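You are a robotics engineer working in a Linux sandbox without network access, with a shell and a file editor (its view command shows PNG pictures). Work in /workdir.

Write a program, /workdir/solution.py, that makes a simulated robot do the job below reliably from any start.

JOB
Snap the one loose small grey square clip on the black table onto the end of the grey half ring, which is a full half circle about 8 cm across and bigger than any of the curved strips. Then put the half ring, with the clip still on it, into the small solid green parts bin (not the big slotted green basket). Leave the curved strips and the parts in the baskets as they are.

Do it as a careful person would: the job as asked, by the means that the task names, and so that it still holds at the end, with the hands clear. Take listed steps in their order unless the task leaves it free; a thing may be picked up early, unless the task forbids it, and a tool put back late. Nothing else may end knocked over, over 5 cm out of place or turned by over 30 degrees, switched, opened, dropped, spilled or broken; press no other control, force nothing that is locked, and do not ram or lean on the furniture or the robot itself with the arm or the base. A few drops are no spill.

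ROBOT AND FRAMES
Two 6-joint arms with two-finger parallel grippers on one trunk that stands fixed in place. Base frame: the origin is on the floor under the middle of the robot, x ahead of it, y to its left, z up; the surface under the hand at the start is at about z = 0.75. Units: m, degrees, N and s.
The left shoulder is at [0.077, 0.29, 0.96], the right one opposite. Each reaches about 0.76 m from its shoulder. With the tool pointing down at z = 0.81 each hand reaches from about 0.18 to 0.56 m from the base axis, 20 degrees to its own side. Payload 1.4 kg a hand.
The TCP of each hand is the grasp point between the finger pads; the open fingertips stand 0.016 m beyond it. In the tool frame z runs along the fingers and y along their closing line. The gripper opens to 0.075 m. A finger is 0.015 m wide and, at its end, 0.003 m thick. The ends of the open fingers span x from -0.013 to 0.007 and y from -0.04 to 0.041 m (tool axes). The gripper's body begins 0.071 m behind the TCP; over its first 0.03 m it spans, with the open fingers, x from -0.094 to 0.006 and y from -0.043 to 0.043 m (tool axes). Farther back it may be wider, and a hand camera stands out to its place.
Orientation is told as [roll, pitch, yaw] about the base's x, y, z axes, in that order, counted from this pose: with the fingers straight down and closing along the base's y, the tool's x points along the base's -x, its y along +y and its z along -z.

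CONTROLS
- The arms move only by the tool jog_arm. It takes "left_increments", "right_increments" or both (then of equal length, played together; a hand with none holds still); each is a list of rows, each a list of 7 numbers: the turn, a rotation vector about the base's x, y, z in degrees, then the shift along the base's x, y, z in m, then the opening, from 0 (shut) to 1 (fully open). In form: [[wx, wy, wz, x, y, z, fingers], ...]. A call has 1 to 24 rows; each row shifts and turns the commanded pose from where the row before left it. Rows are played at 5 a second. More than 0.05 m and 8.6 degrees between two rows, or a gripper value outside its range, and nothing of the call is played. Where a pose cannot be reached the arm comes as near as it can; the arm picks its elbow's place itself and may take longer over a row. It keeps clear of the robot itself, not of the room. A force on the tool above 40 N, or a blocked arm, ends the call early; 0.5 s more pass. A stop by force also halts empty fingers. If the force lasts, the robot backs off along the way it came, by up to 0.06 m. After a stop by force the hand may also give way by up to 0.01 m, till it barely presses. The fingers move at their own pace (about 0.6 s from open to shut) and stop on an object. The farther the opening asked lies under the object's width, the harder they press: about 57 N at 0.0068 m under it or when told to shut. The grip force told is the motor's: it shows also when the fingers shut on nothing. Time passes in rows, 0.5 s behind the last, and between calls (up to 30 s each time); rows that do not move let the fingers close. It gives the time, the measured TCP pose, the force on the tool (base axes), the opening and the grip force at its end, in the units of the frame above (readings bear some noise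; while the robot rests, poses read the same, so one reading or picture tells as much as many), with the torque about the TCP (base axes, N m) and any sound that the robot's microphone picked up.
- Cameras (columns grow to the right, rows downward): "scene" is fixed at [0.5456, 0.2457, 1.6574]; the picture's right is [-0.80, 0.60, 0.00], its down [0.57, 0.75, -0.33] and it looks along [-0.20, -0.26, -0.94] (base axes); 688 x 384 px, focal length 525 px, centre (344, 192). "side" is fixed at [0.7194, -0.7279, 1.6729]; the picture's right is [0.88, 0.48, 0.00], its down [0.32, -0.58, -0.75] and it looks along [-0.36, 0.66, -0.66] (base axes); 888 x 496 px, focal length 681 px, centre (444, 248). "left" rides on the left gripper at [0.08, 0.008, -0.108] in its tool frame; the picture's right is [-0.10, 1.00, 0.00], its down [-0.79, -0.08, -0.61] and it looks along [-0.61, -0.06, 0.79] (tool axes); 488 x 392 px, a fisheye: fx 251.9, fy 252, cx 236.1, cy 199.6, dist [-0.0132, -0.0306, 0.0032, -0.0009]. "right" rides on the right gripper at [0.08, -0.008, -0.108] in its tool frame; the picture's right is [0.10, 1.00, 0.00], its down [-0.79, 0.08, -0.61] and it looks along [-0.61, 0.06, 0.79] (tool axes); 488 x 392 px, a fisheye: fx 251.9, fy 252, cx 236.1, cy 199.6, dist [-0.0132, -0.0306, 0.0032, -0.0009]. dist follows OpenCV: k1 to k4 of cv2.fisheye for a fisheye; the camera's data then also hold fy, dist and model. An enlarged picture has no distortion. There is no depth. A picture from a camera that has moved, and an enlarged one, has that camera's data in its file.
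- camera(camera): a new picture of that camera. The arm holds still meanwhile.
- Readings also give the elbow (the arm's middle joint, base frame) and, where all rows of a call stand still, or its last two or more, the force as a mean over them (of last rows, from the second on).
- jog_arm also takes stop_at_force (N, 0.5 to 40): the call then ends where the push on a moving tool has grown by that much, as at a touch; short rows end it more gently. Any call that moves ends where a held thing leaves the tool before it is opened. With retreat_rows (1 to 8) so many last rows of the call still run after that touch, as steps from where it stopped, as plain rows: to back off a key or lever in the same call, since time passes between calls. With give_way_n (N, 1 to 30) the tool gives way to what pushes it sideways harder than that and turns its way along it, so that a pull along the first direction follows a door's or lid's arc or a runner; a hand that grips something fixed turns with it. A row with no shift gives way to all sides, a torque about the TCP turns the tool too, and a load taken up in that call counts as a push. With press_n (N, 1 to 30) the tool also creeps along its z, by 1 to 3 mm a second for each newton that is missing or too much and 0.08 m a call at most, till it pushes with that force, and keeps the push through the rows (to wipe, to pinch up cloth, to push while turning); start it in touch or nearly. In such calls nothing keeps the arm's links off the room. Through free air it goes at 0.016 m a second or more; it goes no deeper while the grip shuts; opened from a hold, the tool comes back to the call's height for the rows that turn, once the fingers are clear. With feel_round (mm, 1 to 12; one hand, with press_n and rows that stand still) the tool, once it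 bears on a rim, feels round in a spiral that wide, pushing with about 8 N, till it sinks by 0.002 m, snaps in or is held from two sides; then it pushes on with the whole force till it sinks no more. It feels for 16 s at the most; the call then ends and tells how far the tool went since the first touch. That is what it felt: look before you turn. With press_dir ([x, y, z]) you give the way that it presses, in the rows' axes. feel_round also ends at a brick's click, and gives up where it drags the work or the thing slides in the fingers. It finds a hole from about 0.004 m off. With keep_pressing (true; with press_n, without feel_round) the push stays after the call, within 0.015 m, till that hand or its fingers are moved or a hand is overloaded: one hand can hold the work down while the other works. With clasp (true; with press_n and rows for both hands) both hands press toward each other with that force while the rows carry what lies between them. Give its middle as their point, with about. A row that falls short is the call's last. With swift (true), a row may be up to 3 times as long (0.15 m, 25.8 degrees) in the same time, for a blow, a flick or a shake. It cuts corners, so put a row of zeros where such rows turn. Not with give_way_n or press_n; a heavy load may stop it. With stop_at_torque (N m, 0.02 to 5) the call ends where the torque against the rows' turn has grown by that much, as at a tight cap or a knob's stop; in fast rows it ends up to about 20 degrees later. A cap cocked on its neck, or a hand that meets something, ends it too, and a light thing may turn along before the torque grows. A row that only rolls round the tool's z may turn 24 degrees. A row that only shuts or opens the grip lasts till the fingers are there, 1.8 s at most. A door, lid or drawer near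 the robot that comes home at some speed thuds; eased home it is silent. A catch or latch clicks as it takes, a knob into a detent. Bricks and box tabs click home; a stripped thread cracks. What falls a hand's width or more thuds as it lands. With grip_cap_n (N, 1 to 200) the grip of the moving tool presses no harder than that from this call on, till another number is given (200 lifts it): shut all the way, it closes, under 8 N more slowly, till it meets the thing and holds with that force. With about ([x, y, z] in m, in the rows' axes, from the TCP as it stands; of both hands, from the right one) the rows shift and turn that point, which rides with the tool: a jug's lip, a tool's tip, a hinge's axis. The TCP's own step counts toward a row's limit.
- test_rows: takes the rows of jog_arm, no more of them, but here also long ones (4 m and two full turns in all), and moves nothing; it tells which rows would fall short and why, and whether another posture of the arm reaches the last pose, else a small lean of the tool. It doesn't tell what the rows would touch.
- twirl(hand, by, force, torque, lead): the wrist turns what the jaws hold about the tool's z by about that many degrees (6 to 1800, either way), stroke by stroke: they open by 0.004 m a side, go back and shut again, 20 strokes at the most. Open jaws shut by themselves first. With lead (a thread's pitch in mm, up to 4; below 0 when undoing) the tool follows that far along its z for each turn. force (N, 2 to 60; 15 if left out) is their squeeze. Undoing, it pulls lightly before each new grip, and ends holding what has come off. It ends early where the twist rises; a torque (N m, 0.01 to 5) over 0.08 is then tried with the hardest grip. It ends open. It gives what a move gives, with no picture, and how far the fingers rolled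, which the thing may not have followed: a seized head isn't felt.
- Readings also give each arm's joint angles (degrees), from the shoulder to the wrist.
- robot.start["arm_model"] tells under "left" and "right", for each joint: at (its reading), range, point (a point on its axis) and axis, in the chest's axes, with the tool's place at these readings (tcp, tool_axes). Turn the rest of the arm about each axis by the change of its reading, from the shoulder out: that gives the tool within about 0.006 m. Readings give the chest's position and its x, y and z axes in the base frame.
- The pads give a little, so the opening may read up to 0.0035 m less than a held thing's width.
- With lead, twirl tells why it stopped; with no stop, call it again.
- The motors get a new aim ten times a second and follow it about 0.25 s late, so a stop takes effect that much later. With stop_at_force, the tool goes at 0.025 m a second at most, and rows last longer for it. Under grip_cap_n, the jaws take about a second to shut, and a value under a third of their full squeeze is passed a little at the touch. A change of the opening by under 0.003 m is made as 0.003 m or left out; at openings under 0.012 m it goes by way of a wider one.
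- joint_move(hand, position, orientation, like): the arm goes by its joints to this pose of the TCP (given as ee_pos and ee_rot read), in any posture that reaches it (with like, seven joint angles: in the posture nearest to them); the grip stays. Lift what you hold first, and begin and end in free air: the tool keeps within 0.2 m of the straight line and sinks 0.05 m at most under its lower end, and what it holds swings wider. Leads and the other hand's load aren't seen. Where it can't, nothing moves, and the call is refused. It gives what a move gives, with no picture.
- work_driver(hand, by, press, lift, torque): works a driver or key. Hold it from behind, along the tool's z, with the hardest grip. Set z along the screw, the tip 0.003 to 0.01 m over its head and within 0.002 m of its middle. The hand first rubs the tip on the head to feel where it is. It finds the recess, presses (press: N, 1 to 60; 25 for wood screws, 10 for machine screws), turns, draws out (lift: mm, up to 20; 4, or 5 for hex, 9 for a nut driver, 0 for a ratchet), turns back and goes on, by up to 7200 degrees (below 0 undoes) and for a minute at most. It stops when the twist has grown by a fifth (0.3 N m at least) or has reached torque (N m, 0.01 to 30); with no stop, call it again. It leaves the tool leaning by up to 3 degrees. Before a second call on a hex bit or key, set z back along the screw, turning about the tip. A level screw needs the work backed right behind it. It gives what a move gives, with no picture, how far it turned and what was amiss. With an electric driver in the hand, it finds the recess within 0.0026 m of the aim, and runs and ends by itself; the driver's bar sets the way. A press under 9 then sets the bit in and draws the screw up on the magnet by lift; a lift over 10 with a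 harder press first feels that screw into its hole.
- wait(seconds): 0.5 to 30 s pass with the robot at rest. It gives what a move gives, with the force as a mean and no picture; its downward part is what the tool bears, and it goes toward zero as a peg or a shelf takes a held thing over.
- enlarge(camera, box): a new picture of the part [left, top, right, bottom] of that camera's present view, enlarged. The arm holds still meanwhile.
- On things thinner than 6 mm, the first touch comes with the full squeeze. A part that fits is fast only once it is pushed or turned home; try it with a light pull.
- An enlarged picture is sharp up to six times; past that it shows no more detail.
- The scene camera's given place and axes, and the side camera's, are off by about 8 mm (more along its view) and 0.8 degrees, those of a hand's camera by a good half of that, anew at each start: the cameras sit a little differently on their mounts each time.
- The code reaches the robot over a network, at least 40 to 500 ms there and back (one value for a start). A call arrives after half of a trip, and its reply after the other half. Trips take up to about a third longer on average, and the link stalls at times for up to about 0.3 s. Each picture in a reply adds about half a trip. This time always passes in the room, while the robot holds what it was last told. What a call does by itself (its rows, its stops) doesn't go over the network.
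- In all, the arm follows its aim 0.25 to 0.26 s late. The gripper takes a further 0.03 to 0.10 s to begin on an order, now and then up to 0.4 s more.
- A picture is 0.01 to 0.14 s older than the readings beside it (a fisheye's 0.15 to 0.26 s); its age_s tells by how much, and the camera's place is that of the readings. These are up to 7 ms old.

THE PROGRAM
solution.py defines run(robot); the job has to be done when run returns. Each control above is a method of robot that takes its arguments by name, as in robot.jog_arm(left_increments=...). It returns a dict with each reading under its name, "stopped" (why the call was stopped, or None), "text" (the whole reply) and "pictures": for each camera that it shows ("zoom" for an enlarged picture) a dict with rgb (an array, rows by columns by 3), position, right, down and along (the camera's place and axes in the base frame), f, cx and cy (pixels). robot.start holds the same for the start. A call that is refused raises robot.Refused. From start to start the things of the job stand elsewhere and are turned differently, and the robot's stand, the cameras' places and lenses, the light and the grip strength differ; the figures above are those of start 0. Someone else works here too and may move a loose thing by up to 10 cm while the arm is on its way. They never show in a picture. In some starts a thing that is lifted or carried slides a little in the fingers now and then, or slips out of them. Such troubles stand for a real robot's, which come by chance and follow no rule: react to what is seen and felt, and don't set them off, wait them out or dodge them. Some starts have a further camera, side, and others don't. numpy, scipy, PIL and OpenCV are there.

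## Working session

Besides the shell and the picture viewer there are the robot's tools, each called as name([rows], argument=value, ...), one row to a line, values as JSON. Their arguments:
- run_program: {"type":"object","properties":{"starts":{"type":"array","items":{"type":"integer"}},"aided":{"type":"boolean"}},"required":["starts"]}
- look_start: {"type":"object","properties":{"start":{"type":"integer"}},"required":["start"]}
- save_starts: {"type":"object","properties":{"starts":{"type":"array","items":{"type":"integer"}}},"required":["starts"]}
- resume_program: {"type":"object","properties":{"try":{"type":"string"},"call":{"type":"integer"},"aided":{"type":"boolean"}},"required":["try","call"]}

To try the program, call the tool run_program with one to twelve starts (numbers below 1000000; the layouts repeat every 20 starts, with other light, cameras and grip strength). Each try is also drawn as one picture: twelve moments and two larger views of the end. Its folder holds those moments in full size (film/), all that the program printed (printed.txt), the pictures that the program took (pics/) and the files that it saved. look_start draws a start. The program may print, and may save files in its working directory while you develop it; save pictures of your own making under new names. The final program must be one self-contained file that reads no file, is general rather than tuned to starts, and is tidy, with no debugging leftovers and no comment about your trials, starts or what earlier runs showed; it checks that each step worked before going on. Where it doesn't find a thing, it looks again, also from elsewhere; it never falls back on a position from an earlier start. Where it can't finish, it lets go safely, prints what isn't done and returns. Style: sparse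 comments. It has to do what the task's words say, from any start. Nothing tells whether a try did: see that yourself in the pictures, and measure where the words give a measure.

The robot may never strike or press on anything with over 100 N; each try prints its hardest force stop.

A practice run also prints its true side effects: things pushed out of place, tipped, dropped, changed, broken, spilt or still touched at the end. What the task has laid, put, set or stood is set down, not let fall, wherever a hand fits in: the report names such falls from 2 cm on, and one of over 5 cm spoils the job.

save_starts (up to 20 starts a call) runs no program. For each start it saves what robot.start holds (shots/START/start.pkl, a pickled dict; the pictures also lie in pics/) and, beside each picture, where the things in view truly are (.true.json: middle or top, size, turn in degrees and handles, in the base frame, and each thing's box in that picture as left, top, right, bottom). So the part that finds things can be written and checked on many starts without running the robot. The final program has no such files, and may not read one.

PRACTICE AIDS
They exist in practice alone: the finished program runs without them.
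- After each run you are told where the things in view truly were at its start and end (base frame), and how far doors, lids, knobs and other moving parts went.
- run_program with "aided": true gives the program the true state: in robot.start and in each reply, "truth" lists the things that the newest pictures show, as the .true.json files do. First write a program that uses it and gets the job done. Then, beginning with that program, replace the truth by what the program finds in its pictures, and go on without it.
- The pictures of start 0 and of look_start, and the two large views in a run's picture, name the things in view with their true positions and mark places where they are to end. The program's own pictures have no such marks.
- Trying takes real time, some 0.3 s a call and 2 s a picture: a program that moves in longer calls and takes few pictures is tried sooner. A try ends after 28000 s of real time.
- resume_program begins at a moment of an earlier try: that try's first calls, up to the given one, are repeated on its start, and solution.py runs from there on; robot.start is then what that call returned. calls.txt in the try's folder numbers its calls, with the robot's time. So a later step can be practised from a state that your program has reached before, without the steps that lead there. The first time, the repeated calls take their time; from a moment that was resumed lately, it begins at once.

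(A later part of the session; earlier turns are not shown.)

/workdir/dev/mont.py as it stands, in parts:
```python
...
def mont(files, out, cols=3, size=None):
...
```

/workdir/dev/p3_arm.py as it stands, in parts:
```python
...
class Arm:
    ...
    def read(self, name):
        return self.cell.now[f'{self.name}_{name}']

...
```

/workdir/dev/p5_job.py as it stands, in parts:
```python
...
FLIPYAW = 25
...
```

```bash
cd /workdir; cat dev/p5_job.py
```

```text
# ---------------------------------------------------------------- the things

class Thing:
    """Something to be found; where is its pose on the table, if that is known."""

    def __init__(self, cell):
        self.cell, self.where, self.near, self.seeker, self.posts = cell, None, None, None, None

    def middle(self, T):
        return apply(T, self.shape.P.mean(0))[:2]

    def forget(self, arm, T):
        """It has to be looked for again, first by this arm and near this pose."""
        self.where, self.near, self.seeker = None, self.middle(T), arm

    def room(self, P):
        """How far points keep from the tall things that were seen beside it."""
        apart = np.linalg.norm(P[:, None, :2] - self.posts[:, :2], axis=2) - 0.012
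        return np.maximum(apart, P[:, 2:] - self.posts[:, 2]).min(initial=1)

    def view(self, arm, guesses, reach):
        return arm.look(np.vstack([apply(T, self.shape.P) for T in guesses]), reach)

    def fit(self, view, guesses, reach, degrees, covered, tries):
        return locate(view, self.shape, guesses, reach, degrees, 0.6 * reach, covered, tries)

    def sight(self, arm, reach, degrees, tries):
        """Look at it again where it is thought to be; tells if it is still about there."""
        before, guesses = self.where, [inv(arm.pose) @ self.where]
        score, T = self.fit(self.view(arm, guesses, reach), guesses, reach, degrees, arm.covers, tries)
        dbg('sight', self.name, score, dbg_gap(self.where, arm.pose @ T))  # dbg
        self.where = arm.pose @ T
        moved = gap(before, self.where)
        if score < self.sure or norm(moved[:3]) > 0.015 + 1.2 * reach:
            self.forget(arm, before)
            raise Trouble(f'the {self.name} is no longer where it was')
        return norm(moved[3:]) < 0.4


class Bin(Thing):
    name, shape, spot, likely, sure = 'bin', BIN, staticmethod(spot_bin), 0.45, 0.43

    def fit(self, view, guesses, reach, degrees, covered, tries):
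        """Its long edges match also when it is shifted along them or turned round, so those are tried as well."""
        def rated(T, reach):
            score, T = locate(view, BIN, [T], reach, degrees, 0.7 * reach, covered, tries)
            return score * bin_filled(view, T, covered), T

        if reach < 0.02:
            return rated(guesses[0], reach)
        found = best([rated(guesses[0] @ shift(EY * y), reach) for y in (0, -0.06, 0.06)])
        return best([found] + [rated(found[1] @ frame(turn(EZ, a)), 0.02) for a in (0, 180)])

    def examine(self, arm, guesses):
        return self.fit(self.view(arm, guesses, 0.035), guesses, 0.035, 8, arm.covers, 100)

    def distance(self, P):
        """How far points are from the bin's block; below 0 inside."""
        return (np.abs(apply(inv(self.where), P)) - [0.054, 0.084, 0.075]).max(-1)


class Part(Thing):
    @property
    def arm(self):
        return next((arm for arm in self.cell.arms.values() if arm.part is self), None)

    @property
    def face(self):
        """1 if the side that is called up is the one toward the hand, else -1."""
        return int(np.sign((-self.arm.holds if self.arm else self.where)[2, :3] @ self.up))

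    def fits(self, opening):
        return self.widths[0] < opening < self.widths[1]

    def slid(self, T):
        """Poses to which it may have slid between the pads."""
        return [about_tips(turn(EY, a)) @ T for a in range(-30, 31, 3)]

    def hold(self):
        """How it is seen to sit in the fingers, and how surely."""
        arm = self.arm
        view = self.view(arm, [arm.holds], 0.01)
        guesses = [arm.holds] + shortlist(view, self.shape, self.slid(arm.holds), 0.008, arm.covers)
        score, T = locate(view, self.shape, guesses, 0.003, 3, 0.002, arm.covers, 12)
        dbg('held', self.name, score, dbg_gap(arm.holds, T))  # dbg
        return score, T

    def inspect(self):
        score, T = self.hold()
        if score > 0.42:
            self.arm.holds = T

    def well_held(self):
        tips = shift(EZ * FINGERTIP)
        miss = gap(inv(self.grasps(self.face)[0]) @ tips, inv(self.arm.holds) @ tips)
        return norm(miss[:2]) < self.leeway[0] and miss[2] > -self.leeway[1] and norm(miss[3:]) < 0.3


class Clip(Part):
    name, shape, spot, likely, sure = 'clip', CLIP, staticmethod(spot_clip), 0.35, 0.52
    up, opening, widths, leeway, handy = EZ, 0.03, (0.0105, 0.0165), (0.006, 0.0035), 1

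    def grasps(self, face):
        """Its poses in the tool frame; the handy ones, which suit the joining, come first."""
        return [frame(turn(EZ, a) @ np.diag([1, -face, -face]), [1.5 * MM, 0, FINGERTIP - 2.2 * MM]) for a in (0, 90)]

    def fit(self, view, *arguments):
        """Its two ends have one outline, so the shades have to tell which is the mouth."""
        score, T = super().fit(view, *arguments)
        other = T @ frame(turn(EZ, 180))
        dbg('mouth', contrast(view, T[:3, 3], (CLIP, T), (CLIP, other)))  # dbg
        return score, other if contrast(view, T[:3, 3], (CLIP, T), (CLIP, other)) < -0.08 else T

    def examine(self, arm, guesses):
        view = self.view(arm, guesses, 0.018)
        turned = [guesses[0] @ frame(turn(EZ, a) @ turn(EX, b)) for a in range(0, 180, 15) for b in (0, 180)]
        T = locate(view, CLIP, turned, 0.008, 7, 0.015, arm.covers, 6)[1]
        return self.fit(view, [T, T @ frame(turn(EX, 180))], 0.012, 3, arm.covers, 18)


class Ring(Part):
    name, spot, likely, sure = 'ring', staticmethod(spot_ring), 0.5, 0.45
    up, opening, widths, leeway, handy = -EY, 0.02, (0.0007, 0.006), (0.01, 0.004), 2
    clipped = False

    @property
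    def shape(self):
        return JOINED if self.clipped else RING

    def grasps(self, face):
        """Its poses in the tool frame; the handy ones, which suit the joining, come first."""
        places = zip(*ring_line(STRAIGHT + RADIUS * np.radians([65, 59, 100, 135, 30])))
        return [mirrored(inv(frame(axes(t, -n, EY), c - EY * (FINGERTIP - HALF_WIDTH))), face) for c, t, n in places]

    def slid(self, T):
        centre = shift([STRAIGHT, 0, -RADIUS])
        return [S @ centre @ frame(turn(EY, a)) @ inv(centre) for S in super().slid(T) for a in range(-24, 25, 4)]

    def examine(self, arm, guesses):
        view = self.view(arm, guesses, 0.015)
        score, T = locate(view, self.shape, guesses, 0.015, 10, 0.02, arm.covers, 120)
        dbg('clip on', contrast(view, (T @ SEATED)[:3, 3], (JOINED, T), (RING, T)))  # dbg
        if self.clipped and contrast(view, (T @ SEATED)[:3, 3], (JOINED, T), (RING, T)) < 0.15:
            score = 0
        return score, T


def about_tips(R):
    return shift(EZ * FINGERTIP) @ frame(R) @ shift(-EZ * FINGERTIP)


def hand_points(opening):
    """Points on the fingers, the gripper's body and its camera, in the tool frame."""
    levels = [(16, -8, 3), (0, -14, 7), (-11, -22, 9), (-30, -37, 17), (-52, -55, 26), (-71, -94, 43)]
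    P = [(x, s * (y + (z > -70) * opening / 2 / MM), z)
         for z, back, y in levels for x in (back, back / 2, 7) for s in (1, 0, -1)]
    return np.array(P + [(105, 25, -90), (105, -25, -90)]) * MM


# ---------------------------------------------------------------- the job

FLIPYAW = 25
AREA = np.array([[0.24, -0.37], [0.62, 0.37]])
SPOTS = np.array([(x, y) for x in (0.42, 0.3, 0.54) for y in (0, -0.17, 0.17, -0.34, 0.34)])


class Job:
    def __init__(self, robot):
        self.cell = cell = Cell(robot)
        self.arms = cell.arms
        self.clip, self.ring, self.bin = Clip(cell), Ring(cell), Bin(cell)
        self.done = False

    def make_room(self, arm, spot):
        """Move the other arm aside, unless it is far enough from a spot already."""
        other = self.arms[-arm.side]
        y = np.clip(other.side * spot[1] + 0.26, 0.12, 0.45)
        if other.side * other.pose[1, 3] < y - 0.03 or other.pose[0, 3] > 0.4:
            other.travel(frame(DOWN, [0.29, other.side * y, CLEAR + 0.02]))

    def watch(self, arm, spot):
        """A wide view of the table round a spot, in the base frame."""
        self.make_room(arm, spot)
        if not arm.part:
            arm.grip = 1.0
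        arm.travel(arm.leaned(frame(DOWN, [np.clip(spot[0] - 0.02, 0.27, 0.5), spot[1], TABLE + 0.17])))
        arm.calibrate()
        around = [(spot[0] + x, spot[1] + y, TABLE) for x in (-0.13, 0.15) for y in (-0.13, 0.13)]
        view = arm.look(apply(inv(arm.pose), around))
        view.T = arm.pose @ view.T
        return view

    def places(self, thing):
        """Where to look, and with which arm: at the last place, where the scene camera hints, then all over."""
        def nearer(spot):
            return max(self.arms.values(), key=lambda arm: arm.side * (spot[1] + 0.01) - 0.12 * bool(arm.part))

        if thing.near is not None:
            yield np.clip(thing.near, *AREA), thing.seeker
        scene = View(self.cell.call('camera', camera='scene')['pictures']['scene'])
        hints = [thing.middle(guesses[0]) for _, guesses in thing.spot(scene, AREA.mean(0), 375)]
        hints = [spot for spot in hints if (np.clip(spot, *AREA) == spot).all()]
        first = thing.near if thing.near is not None else (hints + [SPOTS[0]])[0]
        for spot in hints[:2] + sorted(SPOTS, key=lambda spot: norm(spot - first)):
            yield spot, nearer(spot)

    def search(self, thing):
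        for spot, arm in self.places(thing):
            view = self.watch(arm, spot)
            dbg_save(view.rgb, 'wide')  # dbg
            for likeness, guesses in thing.spot(view, spot, 190):
                if likeness < thing.likely or norm(thing.middle(guesses[0]) - np.clip(thing.middle(guesses[0]), *AREA)) > 0.05:
                    continue
                score, T = thing.examine(arm, [inv(arm.pose) @ guess for guess in guesses])
                T = arm.pose @ T
                dbg('search', thing.name, likeness, score, dbg_pose(T))  # dbg
                if score > thing.sure + 0.05 and abs(T[2, 3] - TABLE) < 0.045:
                    eye, level = view.T[:3, 3], guesses[0][2, 3]
                    T[:3, 3] = eye + (T[:3, 3] - eye) * (level - eye[2]) / (T[2, 3] - eye[2])
                    thing.where, thing.posts = T, spot_posts(view, thing.middle(T))
                    dbg('posts', len(thing.posts), thing.room(T[None, :3, 3]))  # dbg
                    return arm
        raise Lost(f'the {thing.name} cannot be found')

    def choose_grasp(self, part, wanted):
        """The arm, the grasp and whether it is a handy one by the wanted arm; any other serves to move the part."""
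        grasps = part.grasps(part.face)
        options = [(wanted, grasp, True, least) for least in (7, 0) for grasp in grasps[:part.handy]]
        options += [(arm, about_tips(turn(EY, lean) @ turn(EZ, spin)) @ grasp, False, 6) for lean in (0, 15, -15, 30, -30)
                    for arm in (wanted, self.arms[-wanted.side]) for grasp in grasps for spin in (0, 180)]
        for arm, grasp, handy, least in options:
            hand = part.where @ inv(grasp)
            P = apply(hand, hand_points(part.opening))
            if min(self.bin.distance(P).min(), part.room(P)) > 0.005 and arm.margin(hand, 0, 0.04) > least:
                return arm, grasp, handy
        raise Lost(f'the {part.name} lies out of reach')

    def pick(self, part, arm, grasp):
        if arm.part:
            return self.lay_down(arm.part, arm)
        self.make_room(arm, part.middle(part.where))
        arm.grip = part.opening / WIDEST
        arm.travel(shift(EZ * 0.04) @ part.where @ inv(grasp))
        arm.calibrate()
        if not part.sight(arm, 0.025, 8, 80):
            return None
        for height in (0.02, 0.012, 0.012, 0.012):
            arm.settle(shift(EZ * height) @ part.where @ inv(grasp))
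            if not part.sight(arm, 0.005, 3, 18):
                return None
            miss = arm.miss(part.where @ inv(grasp))
            if height < 0.015 and norm(miss[:2]) < 1.5 * MM:
                break
        arm.touch_down(-miss[2], 0.008)
        for _ in range(3):
            part.sight(arm, 0.005, 3, 18)
            miss = arm.miss(part.where @ inv(grasp))
            if norm(miss[:2]) < 3.5 * MM:
                break
            arm.jog([*miss[:2], 0.015], pace=0.008)
            arm.touch_down(0.008, 0.008)
        dbg('at', dbg_gap(grasp, inv(arm.pose) @ part.where))  # dbg
        part.forget(arm, part.where)
        arm.set_grip(0)
        if not part.fits(arm.opening):
            raise Trouble(f'the fingers missed the {part.name}')
        arm.part, arm.holds = part, grasp
        arm.jog(EZ * 0.03, pace=0.01)
        part.inspect()

    def lay_down(self, part, wanted):
        """Put a part on a free spot, turned so that the wanted arm gets a handy grasp on it."""
        arm, grasp = part.arm, part.grasps(part.face)[0]
        taken = [thing.middle(thing.where) for thing in (self.clip, self.ring, self.bin) if thing.where is not None]
        spots = [(0.33, 0), (0.31, 0.08 * wanted.side), (0.31, -0.08 * wanted.side)]
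        spot = max(spots, key=lambda spot: min([0.1] + [norm(p - spot) for p in taken]))
        self.make_room(arm, spot)
        part.inspect()
        poses = [frame(turn(EZ, yaw) @ DOWN, [*spot, TABLE + FINGERTIP]) @ grasp for yaw in range(0, 360, 15)]
        where = max(poses, key=lambda T: min(arm.margin(T @ inv(arm.holds)), wanted.margin(T @ inv(grasp))))
        arm.travel(shift(EZ * 0.03) @ where @ inv(arm.holds))
        part.inspect()
        arm.settle(shift(EZ * 0.022) @ where @ inv(arm.holds), 2 * MM, 2)
        arm.touch_down(0.012, 0.025)
        arm.let_go(part.opening)
        part.seeker = wanted
        arm.rise()

    def take_both(self):
        """One step toward having each part in its hand; tells if they are."""
        parts = self.ring, self.clip
        for part in parts[::-1]:
            if not part.arm and part.where is None:
                self.search(part)
        side = self.ring.face * self.clip.face
        wanted = {self.ring: self.arms[side], self.clip: self.arms[-side]}
        for part in parts:
            if part.arm and not (part.arm is wanted[part] and part.well_held()):
                return self.lay_down(part, wanted[part])
        plans = [(part, *self.choose_grasp(part, wanted[part])) for part in parts if not part.arm]
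        if not plans:
            return True
        return self.pick(*min(plans, key=lambda plan: plan[3])[:3])

    def join(self):
        ring_arm, clip_arm = self.ring.arm, self.clip.arm
        side, pair = ring_arm.side, Pair(ring_arm, clip_arm)
        yaw = 0 if self.clip.face > 0 else FLIPYAW
        place = mirrored(frame(turn(EZ, yaw) @ turn(EX, 55) @ DOWN, [0.34, -0.04, TABLE + 0.08]), side)
        self.make_room(clip_arm, place[:2, 3] - (0, 0.12 * side))
        clip_arm.travel(place @ self.clip.grasps(self.clip.face)[0] @ inv(clip_arm.holds))
        ring_arm.swing(shift([0, 0.04 * side, 0.02]) @ pair.hand_for(shift([0.04, 0, 0])))
        dbg_state(self, pair)  # dbg
        try:
            pair.line_up()
            dbg_state(self, pair)  # dbg
            pair.enter()
            dbg_state(self, pair)  # dbg
            pair.snap()
        except Trouble:
            pair.part()
            raise
        self.ring.clipped = True
        clip_arm.let_go(self.clip.opening)
        clip_arm.jog(-0.05 * clip_arm.pose[:3, 2])
        clip_arm.rise()

    def placing(self, arm):
        """The hand's pose in the bin's frame that sets the ring on its floor, well clear of the walls."""
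        B, level = self.bin.where, DOWN @ self.ring.grasps(self.ring.face)[0][:3, :3] @ arm.holds[:3, :3].T
        heading = turn(EZ, np.degrees(np.arctan2(B[1, 0], B[0, 0])))
        upright = frame(heading, [*B[:2, 3], TABLE])
        hand, options = hand_points(0.012), []
        points = np.vstack([apply(arm.holds, JOINED.P[::4]), hand])
        for yaw, lean in itertools.product(range(0, 360, 10), range(0, 46, 5)):
            R = heading.T @ arm.outward(B[:3, 3], lean) @ turn(EZ, yaw) @ level
            P = points @ R.T
            z = 0.003 - P[:, 2].min()
            inside = P[P[:, 2] + z < 0.08, :2]
            room = ([0.047, 0.073] - np.ptp(inside, axis=0) / 2).min()
            xy = (0, -0.004) - (inside.min(0) + inside.max(0)) / 2
            T = frame(R, [*xy, z])
            tight = 0.02 - min(self.bin.room(apply(upright @ T, hand)), 0.02)
            options.append((min(room, 0.012) + 0.1 * room - lean * 0.25 * MM - 0.4 * tight, room, T))
        for _, room, T in top(options, len(options)):
            if room > 0.002 and arm.margin(upright @ T, 0, 0.09) > 7:
                dbg('placing', room / MM, dbg_pose(upright @ T @ frame(DOWN)))  # dbg
                return T
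        return None

    def deliver(self, wanted):
        ring, bin_, arm = self.ring, self.bin, self.ring.arm
        ring.inspect()
        planned, inside = arm.holds, self.placing(arm)
        if inside is None:
            if arm is wanted and ring.well_held():
                raise Lost('the bin stands out of reach')
            return self.lay_down(ring, wanted)
        self.make_room(arm, bin_.where[:2, 3])
        arm.travel(shift(EZ * 0.095) @ bin_.where @ inside)
        ring.inspect()
        if not bin_.sight(arm, 0.03, 8, 100) or norm(gap(planned, arm.holds)[3:]) > 0.1:
            return None
        for height in (0.088, 0.088, 0.088, 0.04, 0.04):
            miss = arm.miss(bin_.where @ inside)
            if norm(miss[:2]) > 2.5 * MM or norm(miss[3:]) > 0.05 or -miss[2] > height + 0.01:
                arm.settle(shift(EZ * height) @ bin_.where @ inside, 2 * MM)
                bin_.sight(arm, 0.008, 3, 30)
        ring.inspect()
        lowest = apply(inside @ arm.holds, JOINED.P)[:, 2].min()
        arm.settle(bin_.where @ shift(EZ * max(0.003 - lowest, 0)) @ inside, 2 * MM, 2)
        arm.let_go(0.012)
        arm.jog(EZ * 0.1, pace=0.012)

    def recover(self):
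        """Get the hands up, and empty ones open."""
        for arm in self.arms.values():
            if not arm.part and arm.opening < 0.011:
                arm.set_grip(0.012)
            arm.rise()

    def advance(self):
        ring, bin_ = self.ring, self.bin
        if ring.clipped and not ring.arm and ring.where is None:
            arm = self.search(ring)
            if bin_.where is not None:
                bin_.forget(arm, bin_.where)
        if bin_.where is None:
            self.search(bin_)
        wanted = self.arms[1 if bin_.where[1, 3] > 0 else -1]
        if not ring.clipped:
            if self.take_both():
                self.join()
        elif ring.arm:
            self.deliver(wanted)
        elif bin_.distance(apply(ring.where, RING.P.mean(0))) < 0:
            dbg('in bin', dbg_pose(inv(bin_.where) @ ring.where), apply(inv(bin_.where) @ ring.where, RING.P.mean(0)) / MM)  # dbg
            self.done = True
        else:
            self.pick(ring, *self.choose_grasp(ring, wanted)[:2])

    def finish(self):
        """Put down what is still held and get the hands clear."""
        for arm in self.arms.values():
            if arm.part:
                with contextlib.suppress(Trouble):
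                    self.lay_down(arm.part, arm)
        for arm in self.arms.values():
            with contextlib.suppress(Trouble):
                arm.travel(frame(DOWN, [0.3, 0.25 * arm.side, TABLE + 0.2]))


def run(robot):
    job = Job(robot)
    for arm in job.arms.values():
        arm.calibrate()
    work(job)  # dbg


def work(job):  # dbg
    troubles, upset = 0, False
    for _ in range(45):
        try:
            if upset:
                job.recover()
            upset = False
            job.advance()
            dbg_state(job)  # dbg
        except Trouble as trouble:
            dbg('TROUBLE', trouble)  # dbg
            troubles, upset = troubles + 1, True
            if isinstance(trouble, Lost) or troubles > 12:
                print(f'Giving up: {trouble}.')
                break
            print(f'Trying again: {trouble}.')
        if job.done:
            break
    job.finish()
    if job.done:
        print('Done: the half ring lies in the bin with the clip on its end.')
    elif job.ring.clipped:
        print('Not done: the clip is snapped on, but the half ring was not seen to lie in the bin with it.')
    else:
        print('Not done: the clip is not on the half ring, and the ring is not in the bin.')
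```

```bash
cd /workdir; python3 - <<'E'
import re
p='dev/p5_job.py'; s=open(p).read()
s=s.replace("FLIPYAW = 25\n","").replace("else FLIPYAW","else -25")
open(p,'w').write(s)
E
dev/build.sh; cat dev/sum.sh; cat dev/ed.py; cat dev/off.py; cat dev/t19.py; cat dev/mont.py; cat dev/t10.py | head -30
```

```text
#!/bin/bash
# brief digest of the logs of a run
for d in /workdir/runs/$1_start*; do echo "== $(basename $d) looks $(grep -c pair $d/log.txt) attempts $(grep -c attempt $d/log.txt) press $(grep press $d/log.txt | awk '{printf "%s ", $4}')"; grep -E "TROUBLE|STOPPED|TEXT|confirm" $d/log.txt | grep -v "heard: snap" | cut -c1-${2:-170}; done
def sub(path, *pairs):
    path = '/workdir/dev/' + path
    s=open(path).read()
    for a,b in pairs:
        assert s.count(a) == 1, (s.count(a), a)
        s=s.replace(a,b)
    open(path,'w').write(s)
def cut(path, a, b, new):
    path = '/workdir/dev/' + path
    s=open(path).read()
    i=s.index(a); j=s.index(b, i) if b else len(s)
    open(path,'w').write(s[:i]+new+s[j:])
import sys, pickle, json, glob
sys.path.insert(0,'/workdir/dev')
from lib import *
DBG['save']=False
class FakeRobot:
    def __init__(s, n): s.start=pickle.load(open(f'/workdir/shots/{n}/start.pkl','rb'))
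    def wait(s, seconds): return dict(text='', stopped=None)
def arms(n):
    c=Cell(FakeRobot(n)); return c, c.arms[1], c.arms[-1]
def truth(n):
    out={}
    for f in glob.glob(f'/workdir/shots/{n}/pics/*.true.json'):
        d=json.load(open(f))
        for t in (d if isinstance(d,list) else d.get('things',d)): out[t['name']]=t
    return out
def picture(png):
    d=json.load(open(png.rsplit('.',1)[0]+'.json')); d['rgb']=np.array(Image.open(png).convert('RGB')); return d
def load(path):
    n=int(path.split('_start')[1].split('/')[0])%20
    return dbg_load(FakeRobot(n), path)
from t16 import *
b=Bin(None); last=None
for run,c,kind,B in cases():
    if (run,kind)==last: continue
    last=(run,kind)
    pic=pic_of(run,c); cov=cover(pic,run); v=View(pic)
    s=[b.fit(v,[G],0.03,8,cov,100) for G in (B@frame(turn(EZ,180)),B@shift([0.01,-0.07,0]),B@shift([0.06,0.05,0]))]
    print(run,c,kind,' | '.join('%.2f (%3.0f %3.0f)'%(x[0],norm((x[1]-B)[:3,3])/MM,np.degrees(norm(gap(B,x[1])[3:]))) for x in s),flush=True)
import sys
from PIL import Image, ImageDraw
def mont(files, out, cols=3, size=None):
    ims=[Image.open(f).convert('RGB') if isinstance(f,str) else Image.fromarray(f) for f in files]
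    if size: ims=[i.resize((int(i.width*size/max(i.size)),int(i.height*size/max(i.size))),Image.LANCZOS) for i in ims]
    W=max(i.width for i in ims);H=max(i.height for i in ims)
    rows=(len(ims)+cols-1)//cols
    M=Image.new('RGB',(W*min(cols,len(ims)),H*rows))
    for j,i in enumerate(ims):
        M.paste(i,((j%cols)*W,(j//cols)*H))
        if isinstance(files[j],str): ImageDraw.Draw(M).text(((j%cols)*W+3,(j//cols)*H+3),files[j].split('/')[-1],fill=(255,255,0))
    M.save(out)
if __name__=='__main__':
    mont(sys.argv[3:],sys.argv[1],int(sys.argv[2]))
from off import *
import time
def pic_of(run, call):
    calls=[l.split() for l in open(f'/workdir/runs/{run}/calls.txt') if l[0].isdigit()]
    en=[int(c[0]) for c in calls if c[-1]=='enlarge']
    fs=sorted(glob.glob(f'/workdir/runs/{run}/pics/*_zoom.png'))
    return picture(fs[en.index(call)])
def shortlist(view, shape, guesses, reach, covered, n):
    few = RNG.permutation(view.seen(shape, guesses[0], covered))[:200]
    return [T for _, T in top([view.slide(shape, T, few, reach, 2) for T in guesses], n)]
def slid(T, ring):
    tip=shift(EZ*FINGERTIP); middle=shift([STRAIGHT,0,-RADIUS])
    return [T]+[tip@frame(turn(EY,a))@inv(tip)@T@middle@frame(turn(EY,b))@inv(middle) for a in range(-30,31,3) for b in (range(-24,25,4) if ring else [0])]
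def overlap(T):
    P=apply(T,RING.P); P=P[(abs(P[:,0])<0.007)&(abs(P[:,1])<0.004)]
    return (FINGERTIP-P[:,2].mean()+HALF_WIDTH)/MM
if __name__=='__main__':
  for run,state,call in (('027_start3',77,83),('027_start3',77,50),('027_start7',None,81),('027_start1',None,None)):
    states=sorted(int(f.split('state')[1][:-4]) for f in glob.glob(f'/workdir/runs/{run}/state*.pkl'))
    state=state or states[2]
    if call is None:
        call=[int(l[1:].split()[0]) for l in open(f'/workdir/runs/{run}/log.txt') if 'held ring' in l][1]
    job,pair=load(f'{run}/state{state}.pkl'); arm=job.ring.arm
    view=View(pic_of(run,call),arm.mount); cov=lambda P,e: behind_fingers(P,e,0.002)
    for k in range(3):
        t=time.time()
        g=shortlist(view,RING,slid(arm.holds,True),0.008,cov,5)
        s,T=locate(view,RING,[arm.holds]+g,0.003,3,0.002,cov,12)
        print(run,call,round(s,2),dbg_gap(arm.holds,T),'overlap %.1f -> %.1f'%(overlap(arm.holds),overlap(T)),round(time.time()-t,1))
```

run_program(starts=[10,12,13,14])

```text
start 10: the program ran to its end; ended at 224 s after 161 calls; force stops 0; side effects: none; picture: runs/029_start10/film.png
truly, at the start (base frame, m): half ring middle [0.402, -0.025, 0.754], turned -103.0 degrees; green spare bin middle [0.492, 0.285, 0.787], turned 97.0 degrees; grey clip middle [0.377, -0.17, 0.752], turned -90.0 degrees; counter key middle [0.429, -0.29, 0.808], slid to -0.0 (shut 0.0, open 0.006); tally counter middle [0.425, -0.29, 0.773], turned -90.0 degrees; reset knob middle [0.427, -0.319, 0.78], turned to -0.0 degrees (shut 0.0, open 360.0)
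truly, at the end (base frame, m): half ring middle [0.492, 0.285, 0.759], turned 63.0 degrees; green spare bin middle [0.492, 0.285, 0.787], turned 97.0 degrees; counter key middle [0.429, -0.29, 0.808], slid to -0.0 (shut 0.0, open 0.006); tally counter middle [0.425, -0.29, 0.773], turned -90.0 degrees; reset knob middle [0.427, -0.319, 0.78], turned to -0.0 degrees (shut 0.0, open 360.0); grey clip middle [0.518, 0.312, 0.762], turned 60.0 degrees; parts scale tare button middle [0.414, -0.523, 0.769], slid to -0.0 (shut 0.0, open 0.002); parts scale middle [0.5, -0.468, 0.759], turned -90.0 degrees; small screwdriver middle [0.666, -0.235, 0.757], turned -140.0 degrees
truly, parts that move: counter key slides from 0 (shut) to 6 (open) mm: -0 at the start, -0 to -0 on the way, -0 at the end; reset knob turns from 0 (shut) to 360 (open) degrees: -0 at the start, -0 to -0 on the way, -0 at the end; parts scale tare button slides from 0 (shut) to 2 (open) mm: -0 at the start, -0 to -0 on the way, -0 at the end
Done: the half ring lies in the bin with the clip on its end.

start 12: the program ran to its end; ended at 164 s after 152 calls; force stops 0; side effects: none; picture: runs/029_start12/film.png
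truly, at the start (base frame, m): half ring middle [0.402, 0.025, 0.754], turned -103.0 degrees; green spare bin middle [0.554, 0.233, 0.787], turned -114.0 degrees; grey clip middle [0.377, -0.12, 0.752], turned -90.0 degrees; counter key middle [0.429, -0.24, 0.808], slid to -0.0 (shut 0.0, open 0.006); tally counter middle [0.425, -0.24, 0.773], turned -90.0 degrees; reset knob middle [0.427, -0.269, 0.78], turned to -0.0 degrees (shut 0.0, open 360.0)
truly, at the end (base frame, m): half ring middle [0.538, 0.235, 0.759], turned 64.0 degrees; green spare bin middle [0.553, 0.235, 0.787], turned -113.0 degrees; counter key middle [0.429, -0.24, 0.808], slid to -0.0 (shut 0.0, open 0.006); tally counter middle [0.425, -0.24, 0.773], turned -90.0 degrees; parts scale tare button middle [0.414, -0.473, 0.769], slid to -0.0 (shut 0.0, open 0.002); parts scale middle [0.5, -0.418, 0.759], turned -90.0 degrees; grey clip middle [0.563, 0.263, 0.762], turned 59.0 degrees; small screwdriver middle [0.666, -0.185, 0.757], turned -140.0 degrees
truly, parts that move: counter key slides from 0 (shut) to 6 (open) mm: -0 at the start, -0 to -0 on the way, -0 at the end; reset knob turns from 0 (shut) to 360 (open) degrees: -0 at the start, -0 to -0 on the way, -0 at the end; parts scale tare button slides from 0 (shut) to 2 (open) mm: -0 at the start, -0 to -0 on the way, -0 at the end
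Done: the half ring lies in the bin with the clip on its end.

start 13: the program ran to its end; ended at 221 s after 165 calls; force stops 0; side effects: none; picture: runs/029_start13/film.png
truly, at the start (base frame, m): half ring middle [0.402, -0.025, 0.754], turned -103.0 degrees; green spare bin middle [0.488, 0.239, 0.787], turned -4.0 degrees; grey clip middle [0.377, -0.17, 0.752], turned -90.0 degrees; counter key middle [0.429, -0.29, 0.808], slid to -0.0 (shut 0.0, open 0.006); tally counter middle [0.425, -0.29, 0.773], turned -90.0 degrees; reset knob middle [0.427, -0.319, 0.78], turned to -0.0 degrees (shut 0.0, open 360.0)
truly, at the end (base frame, m): half ring middle [0.475, 0.217, 0.759], turned 114.0 degrees; green spare bin middle [0.488, 0.239, 0.787], turned -4.0 degrees; counter key middle [0.429, -0.29, 0.808], slid to -0.0 (shut 0.0, open 0.006); tally counter middle [0.425, -0.29, 0.773], turned -90.0 degrees; reset knob middle [0.427, -0.319, 0.78], turned to -0.0 degrees (shut 0.0, open 360.0); grey clip middle [0.47, 0.254, 0.762], turned 105.0 degrees; parts scale tare button middle [0.414, -0.523, 0.769], slid to -0.0 (shut 0.0, open 0.002); parts scale middle [0.5, -0.468, 0.759], turned -90.0 degrees; small screwdriver middle [0.666, -0.235, 0.757], turned -140.0 degrees
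truly, parts that move: counter key slides from 0 (shut) to 6 (open) mm: -0 at the start, -0 to -0 on the way, -0 at the end; reset knob turns from 0 (shut) to 360 (open) degrees: -0 at the start, -0 to -0 on the way, -0 at the end; parts scale tare button slides from 0 (shut) to 2 (open) mm: -0 at the start, -0 to -0 on the way, -0 at the end
Trying again: the ring is no longer where it was.
Done: the half ring lies in the bin with the clip on its end.

start 14: the program ran to its end; ended at 316 s after 213 calls; force stops 0; side effects: none; picture: runs/029_start14/film.png
truly, at the start (base frame, m): half ring middle [0.452, -0.025, 0.754], turned -103.0 degrees; green spare bin middle [0.522, 0.203, 0.787], turned -129.0 degrees; grey clip middle [0.427, -0.17, 0.752], turned -90.0 degrees; counter key middle [0.479, -0.29, 0.808], slid to -0.0 (shut 0.0, open 0.006); tally counter middle [0.475, -0.29, 0.773], turned -90.0 degrees; reset knob middle [0.477, -0.319, 0.78], turned to -0.0 degrees (shut 0.0, open 360.0)
truly, at the end (base frame, m): half ring middle [0.315, 0.023, 0.755], turned 162.0 degrees; green spare bin middle [0.522, 0.203, 0.787], turned -129.0 degrees; counter key middle [0.479, -0.29, 0.808], slid to -0.0 (shut 0.0, open 0.006); tally counter middle [0.475, -0.29, 0.773], turned -90.0 degrees; reset knob middle [0.477, -0.319, 0.78], turned to -0.0 degrees (shut 0.0, open 360.0); grey clip middle [0.356, 0.025, 0.757], turned -167.0 degrees; parts scale tare button middle [0.464, -0.523, 0.769], slid to -0.0 (shut 0.0, open 0.002); parts scale middle [0.55, -0.468, 0.759], turned -90.0 degrees
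truly, parts that move: counter key slides from 0 (shut) to 6 (open) mm: -0 at the start, -0 to -0 on the way, -0 at the end; reset knob turns from 0 (shut) to 360 (open) degrees: -0 at the start, -0 to -0 on the way, -0 at the end; parts scale tare button slides from 0 (shut) to 2 (open) mm: -0 at the start, -0 to -0 on the way, -0 at the end
Trying again: the ring slipped out of the fingers.
Giving up: the ring cannot be found.
Not done: the clip is not on the half ring, and the ring is not in the bin.
```

```bash
cd /workdir; dev/sum.sh 029; grep -v "^\[.*\] pair" runs/029_start14/log.txt | cut -c1-200 | tail -70
```

```text
== 029_start10 looks 11 attempts 1 press 16 
== 029_start12 looks 7 attempts 1 press 16 
== 029_start13 looks 10 attempts 1 press 16 
[35 51] TROUBLE the ring is no longer where it was
== 029_start14 looks 11 attempts 1 press 16 
[143 198] TROUBLE the ring slipped out of the fingers
[204 296] TROUBLE the ring cannot be found
[209 308] STOPPED jog_arm stopped in row 2 (right hand): the held thing left the tool; the commanded pose is now the measured one
[209 308] TEXT heard: pop
[209 308] TEXT stopped in row 2 (right hand): the held thing left the tool; the commanded pose is now the measured one
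[210 309] STOPPED jog_arm stopped in row 1 (right hand): the held thing left the tool; the commanded pose is now the measured one
[210 309] TEXT stopped in row 1 (right hand): the held thing left the tool; the commanded pose is now the measured one
[3 3] calibrate left 0.681 [-5.59  3.96 -4.57] mm [-0.98 -0.53 -1.71] deg
[6 9] calibrate right 0.677 [-7.95  4.    4.24] mm [-1.08  0.18 -0.99] deg
[13 21] calibrate left 0.85 [-0.83 -0.12  1.5 ] mm [0.48 0.47 1.21] deg
[16 24] search bin 1.146 0.655 [517.24 191.57 763.14] mm [  -5.08   -6.38 -127.99] deg
[16 24] posts 0 1.0
[22 36] calibrate right 0.765 [ 0.22  0.04 -0.51] mm [ 0.46 -0.41  1.25] deg
[25 39] mouth -0.308
[25 39] search clip 0.885 0.858 [ 420.79 -169.49  754.88] mm [  -1.6     0.63 -177.27] deg
[25 39] posts 4 0.1
[30 49] clip on -0.323
[30 49] search ring 0.95 0.895 [416.17 -52.15 755.22] mm [-65.34 -72.5   73.96] deg
[30 49] posts 0 1.0
[36 64] sight ring 0.902 [-1.5  -4.52 -2.  ] mm [-1.25  1.48  1.83] deg
[41 68] sight ring 0.781 [ 1.35 -1.09 -2.02] mm [ 0.05 -0.17  0.14] deg
[46 74] sight ring 0.793 [0.12 0.99 0.22] mm [-0.03  0.02  0.02] deg
[51 80] touch 14.543 [ 8.7 13.  15.1 15.2 15.4]
[52 80] sight ring 0.791 [0.58 1.04 0.47] mm [ 0.32  0.95 -0.37] deg
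[52 80] at [2.6  0.29 2.72] mm [ 0.71  1.09 -0.81] deg
[55 85] held ring 0.754 [ 0.24 -0.94  0.85] mm [-0.39 -0.64  0.44] deg
[61 98] mouth 0.375
[61 98] sight clip 0.844 [-1.26  0.5   2.46] mm [-0.68 -0.61  0.28] deg
[64 101] mouth 0.487
[64 101] sight clip 0.881 [-1.11  2.35 -0.05] mm [-0.08 -0.05 -0.2 ] deg
[69 106] mouth 0.558
[69 106] sight clip 0.822 [-0.09 -0.86  0.2 ] mm [-0.38  0.1   0.15] deg
[74 112] mouth 0.493
[74 112] sight clip 0.83 [ 0.76 -0.55 -0.13] mm [-0.03  0.04  0.13] deg
[82 122] touch 14.123 [ 4.5  6.6  9.6 12.3 15.1 16.4 16.5 16.6]
[83 122] mouth 0.715
[83 122] sight clip 0.809 [-1.    0.53 -1.37] mm [ 0.38  0.02 -0.07] deg
[87 128] touch 8.0 [0.5 0.7 0.9]
[88 128] mouth 0.732
[88 128] sight clip 0.791 [ 0.36 -0.54  0.24] mm [ 0.01  0.03 -0.01] deg
[88 128] at [3.24 0.6  1.17] mm [ 0.67 -1.3  -0.02] deg
[91 132] held clip 0.75 [3.4  0.25 1.52] mm [-0.27 -1.36  0.19] deg
[97 144] held ring 0.76 [-0.57  1.84 -0.85] mm [-2.74 -1.28 -0.93] deg
[102 150] held clip 0.581 [0.02 0.   0.02] mm [ 0.2  -0.1  -0.02] deg
[103 150] held ring 0.725 [ 0.    0.14 -0.02] mm [-0.12 -0.03 -0.08] deg
[121 168] held clip 0.649 [ 0.14 -0.02  0.25] mm [-0.09 -0.11  0.1 ] deg
[122 168] held ring 0.712 [-1.52  3.29 -0.78] mm [-2.98 -2.92 -1.69] deg
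[130 180] attempt 2.48 -0.339 0.172 error [ 0.4  -0.17  1.14] aside -0.5
[134 187] TEXT heard: snap
[134 187] press 16 True
[138 189] held clip 0.563 [-0.04 -0.05  0.05] mm [ 0.17 -0.23 -0.04] deg
[139 189] held ring 0.612 [0.17 0.52 0.48] mm [ 0.03  0.43 -0.12] deg
[143 198] TROUBLE the ring slipped out of the fingers
[157 221] clip on 0.014
[157 221] search ring 0.569 0.246 [ 608.54 -124.18  716.54] mm [  22.11 -114.79  125.91] deg
[181 257] clip on 0.308
[181 257] search ring 0.536 0.282 [474.57 258.76 758.25] mm [  39.88 -105.95 -120.24] deg
[187 267] clip on 0.038
[187 267] search ring 0.582 0.238 [ 595.24 -122.4   745.97] mm [  -0.34  132.8  -111.78] deg
[204 296] TROUBLE the ring cannot be found
[206 299] held clip 0.56 [-0.31 -0.05 -0.37] mm [-0.3   1.05 -0.3 ] deg
[209 308] STOPPED jog_arm stopped in row 2 (right hand): the held thing left the tool; the commanded pose is now the measured one
[209 308] TEXT heard: pop
[209 308] TEXT stopped in row 2 (right hand): the held thing left the tool; the commanded pose is now the measured one
[210 309] STOPPED jog_arm stopped in row 1 (right hand): the held thing left the tool; the commanded pose is now the measured one
[210 309] TEXT stopped in row 1 (right hand): the held thing left the tool; the commanded pose is now the measured one
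```

View /workdir/runs/029_start14/film.png

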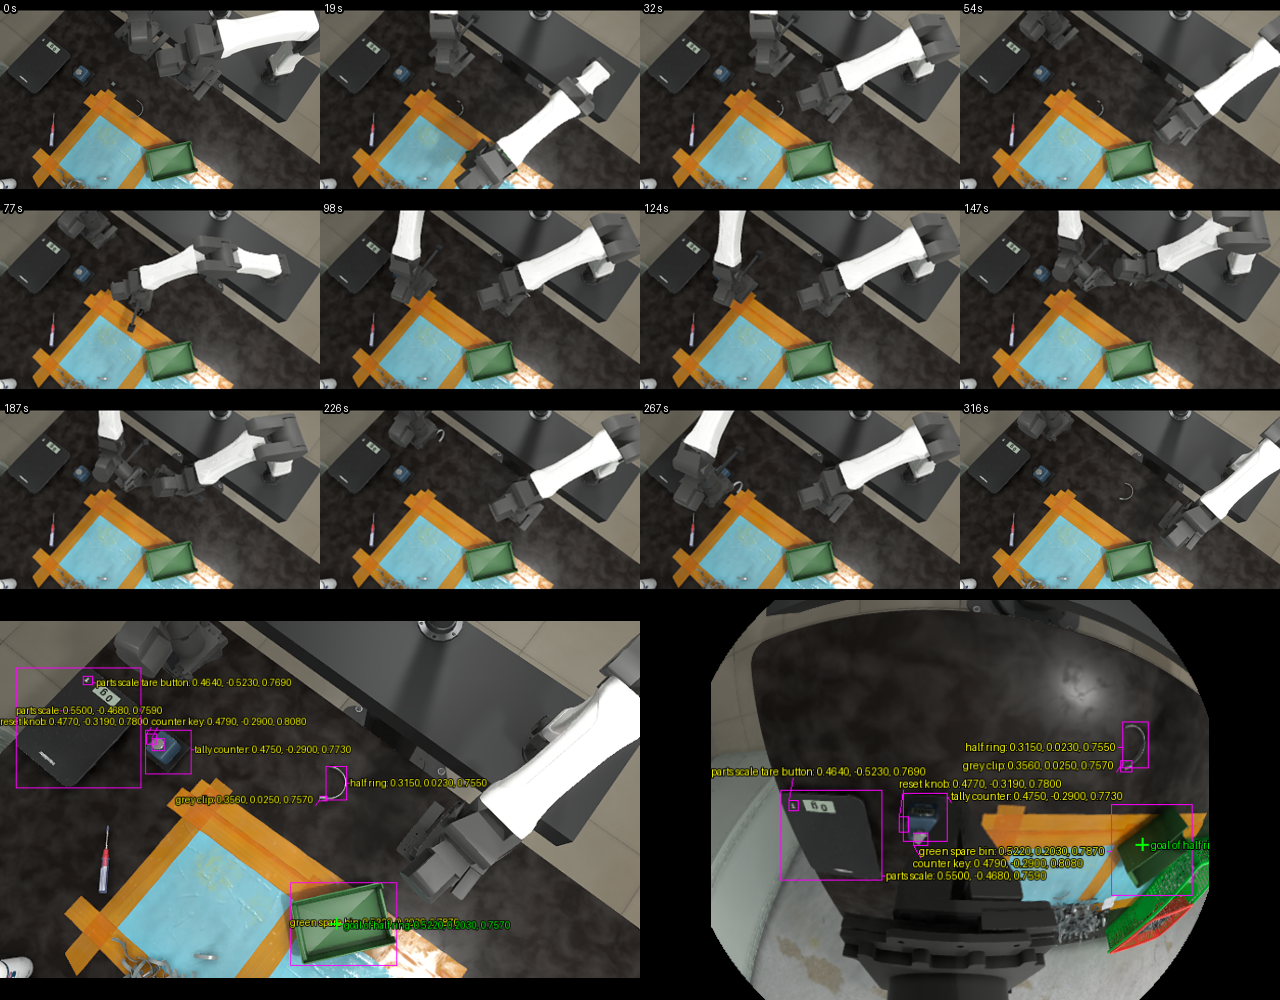

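```bash
cd /workdir; sed -n '/^\[128 /,/^\[143 /p' runs/029_start14/log.txt | cut -c1-220; grep -E "^ *1(2[5-9]|3[0-9]|4[0-5]) " runs/029_start14/calls.txt; ls runs/029_start14 | grep -E "_c1[34]"; grep -c . runs/029_start14/log.txt; grep pair runs/029_start14/log.txt | cut -c1-200
```

```text
125 175.9 s jog_arm
126 176.2 s enlarge
127 176.7 s enlarge
128 179.6 s jog_arm
129 180.0 s enlarge
130 180.4 s enlarge
131 182.1 s jog_arm
132 182.4 s enlarge
133 182.9 s enlarge
134 187.1 s jog_arm
135 189.1 s jog_arm
136 189.5 s enlarge
137 190.0 s enlarge
138 190.8 s enlarge
139 192.0 s enlarge
140 193.2 s enlarge
141 193.8 s enlarge
142 196.7 s jog_arm
143 198.2 s jog_arm
144 200.2 s jog_arm
145 201.3 s jog_arm
f038_c130_pair.jpg
f039_c133_pair.jpg
f040_c137_pair.jpg
f041_c138_clip.jpg
f042_c139_ring.jpg
f043_c141_ring.jpg
f044_c141_pair.jpg
70
[105 150] pair [0.59 0.97 0.68 0.72] X [28.89  4.73  5.33] mm [-3.36 -0.07  2.14] deg 
[109 156] pair [0.66 0.96 0.67 0.65] X [24.13  1.71 -6.29] mm [ 0.08  1.95 -0.01] deg 
[114 161] pair [0.65 0.96 0.67 0.65] X [13.75  1.05 -4.5 ] mm [-0.25  2.14 -0.13] deg 
[117 164] pair [0.66 0.89 0.69 0.64] X [10.15 -2.36 -0.61] mm [0.18 1.61 0.09] deg 
[120 168] pair [0.65 0.73 0.42 0.51] X [10.52  2.2  -0.2 ] mm [-2.    1.63 -1.63] deg SLID [0.39 2.54]
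[124 168] pair [0.62 0.91 0.68 0.7 ] X [ 8.92  2.1  -2.38] mm [-3.1  -1.31 -1.41] deg 
[127 176] pair [0.64 0.93 0.68 0.68] X [ 8.6  -0.33 -3.17] mm [-1.11  1.89 -0.31] deg 
[130 180] pair [0.6  0.94 0.65 0.64] X [ 2.48 -0.34  0.17] mm [-1.48  1.36 -0.67] deg 
[133 182] pair [0.58 0.94 0.63 0.66] X [-3.22 -0.29  0.19] mm [-1.43  1.64 -0.62] deg 
[137 189] pair [0.59 0.33 0.37 0.64] X [-2.76  1.31  1.45] mm [-2.41  0.93 -0.35] deg 
[141 189] pair [0.56 0.82 0.22 0.61] X [ 6.88 -0.24  1.33] mm [-3.38 23.78 -0.65] deg 
```

```bash
cd /workdir; python3 - <<'E'
import sys; sys.path.insert(0,'dev')
from mont import mont
d='runs/029_start14/'
mont([d+'f039_c133_pair.jpg',d+'f040_c137_pair.jpg',d+'f044_c141_pair.jpg'],'/tmp/m.png',1,1300)
E
```

```text
(no output)
```

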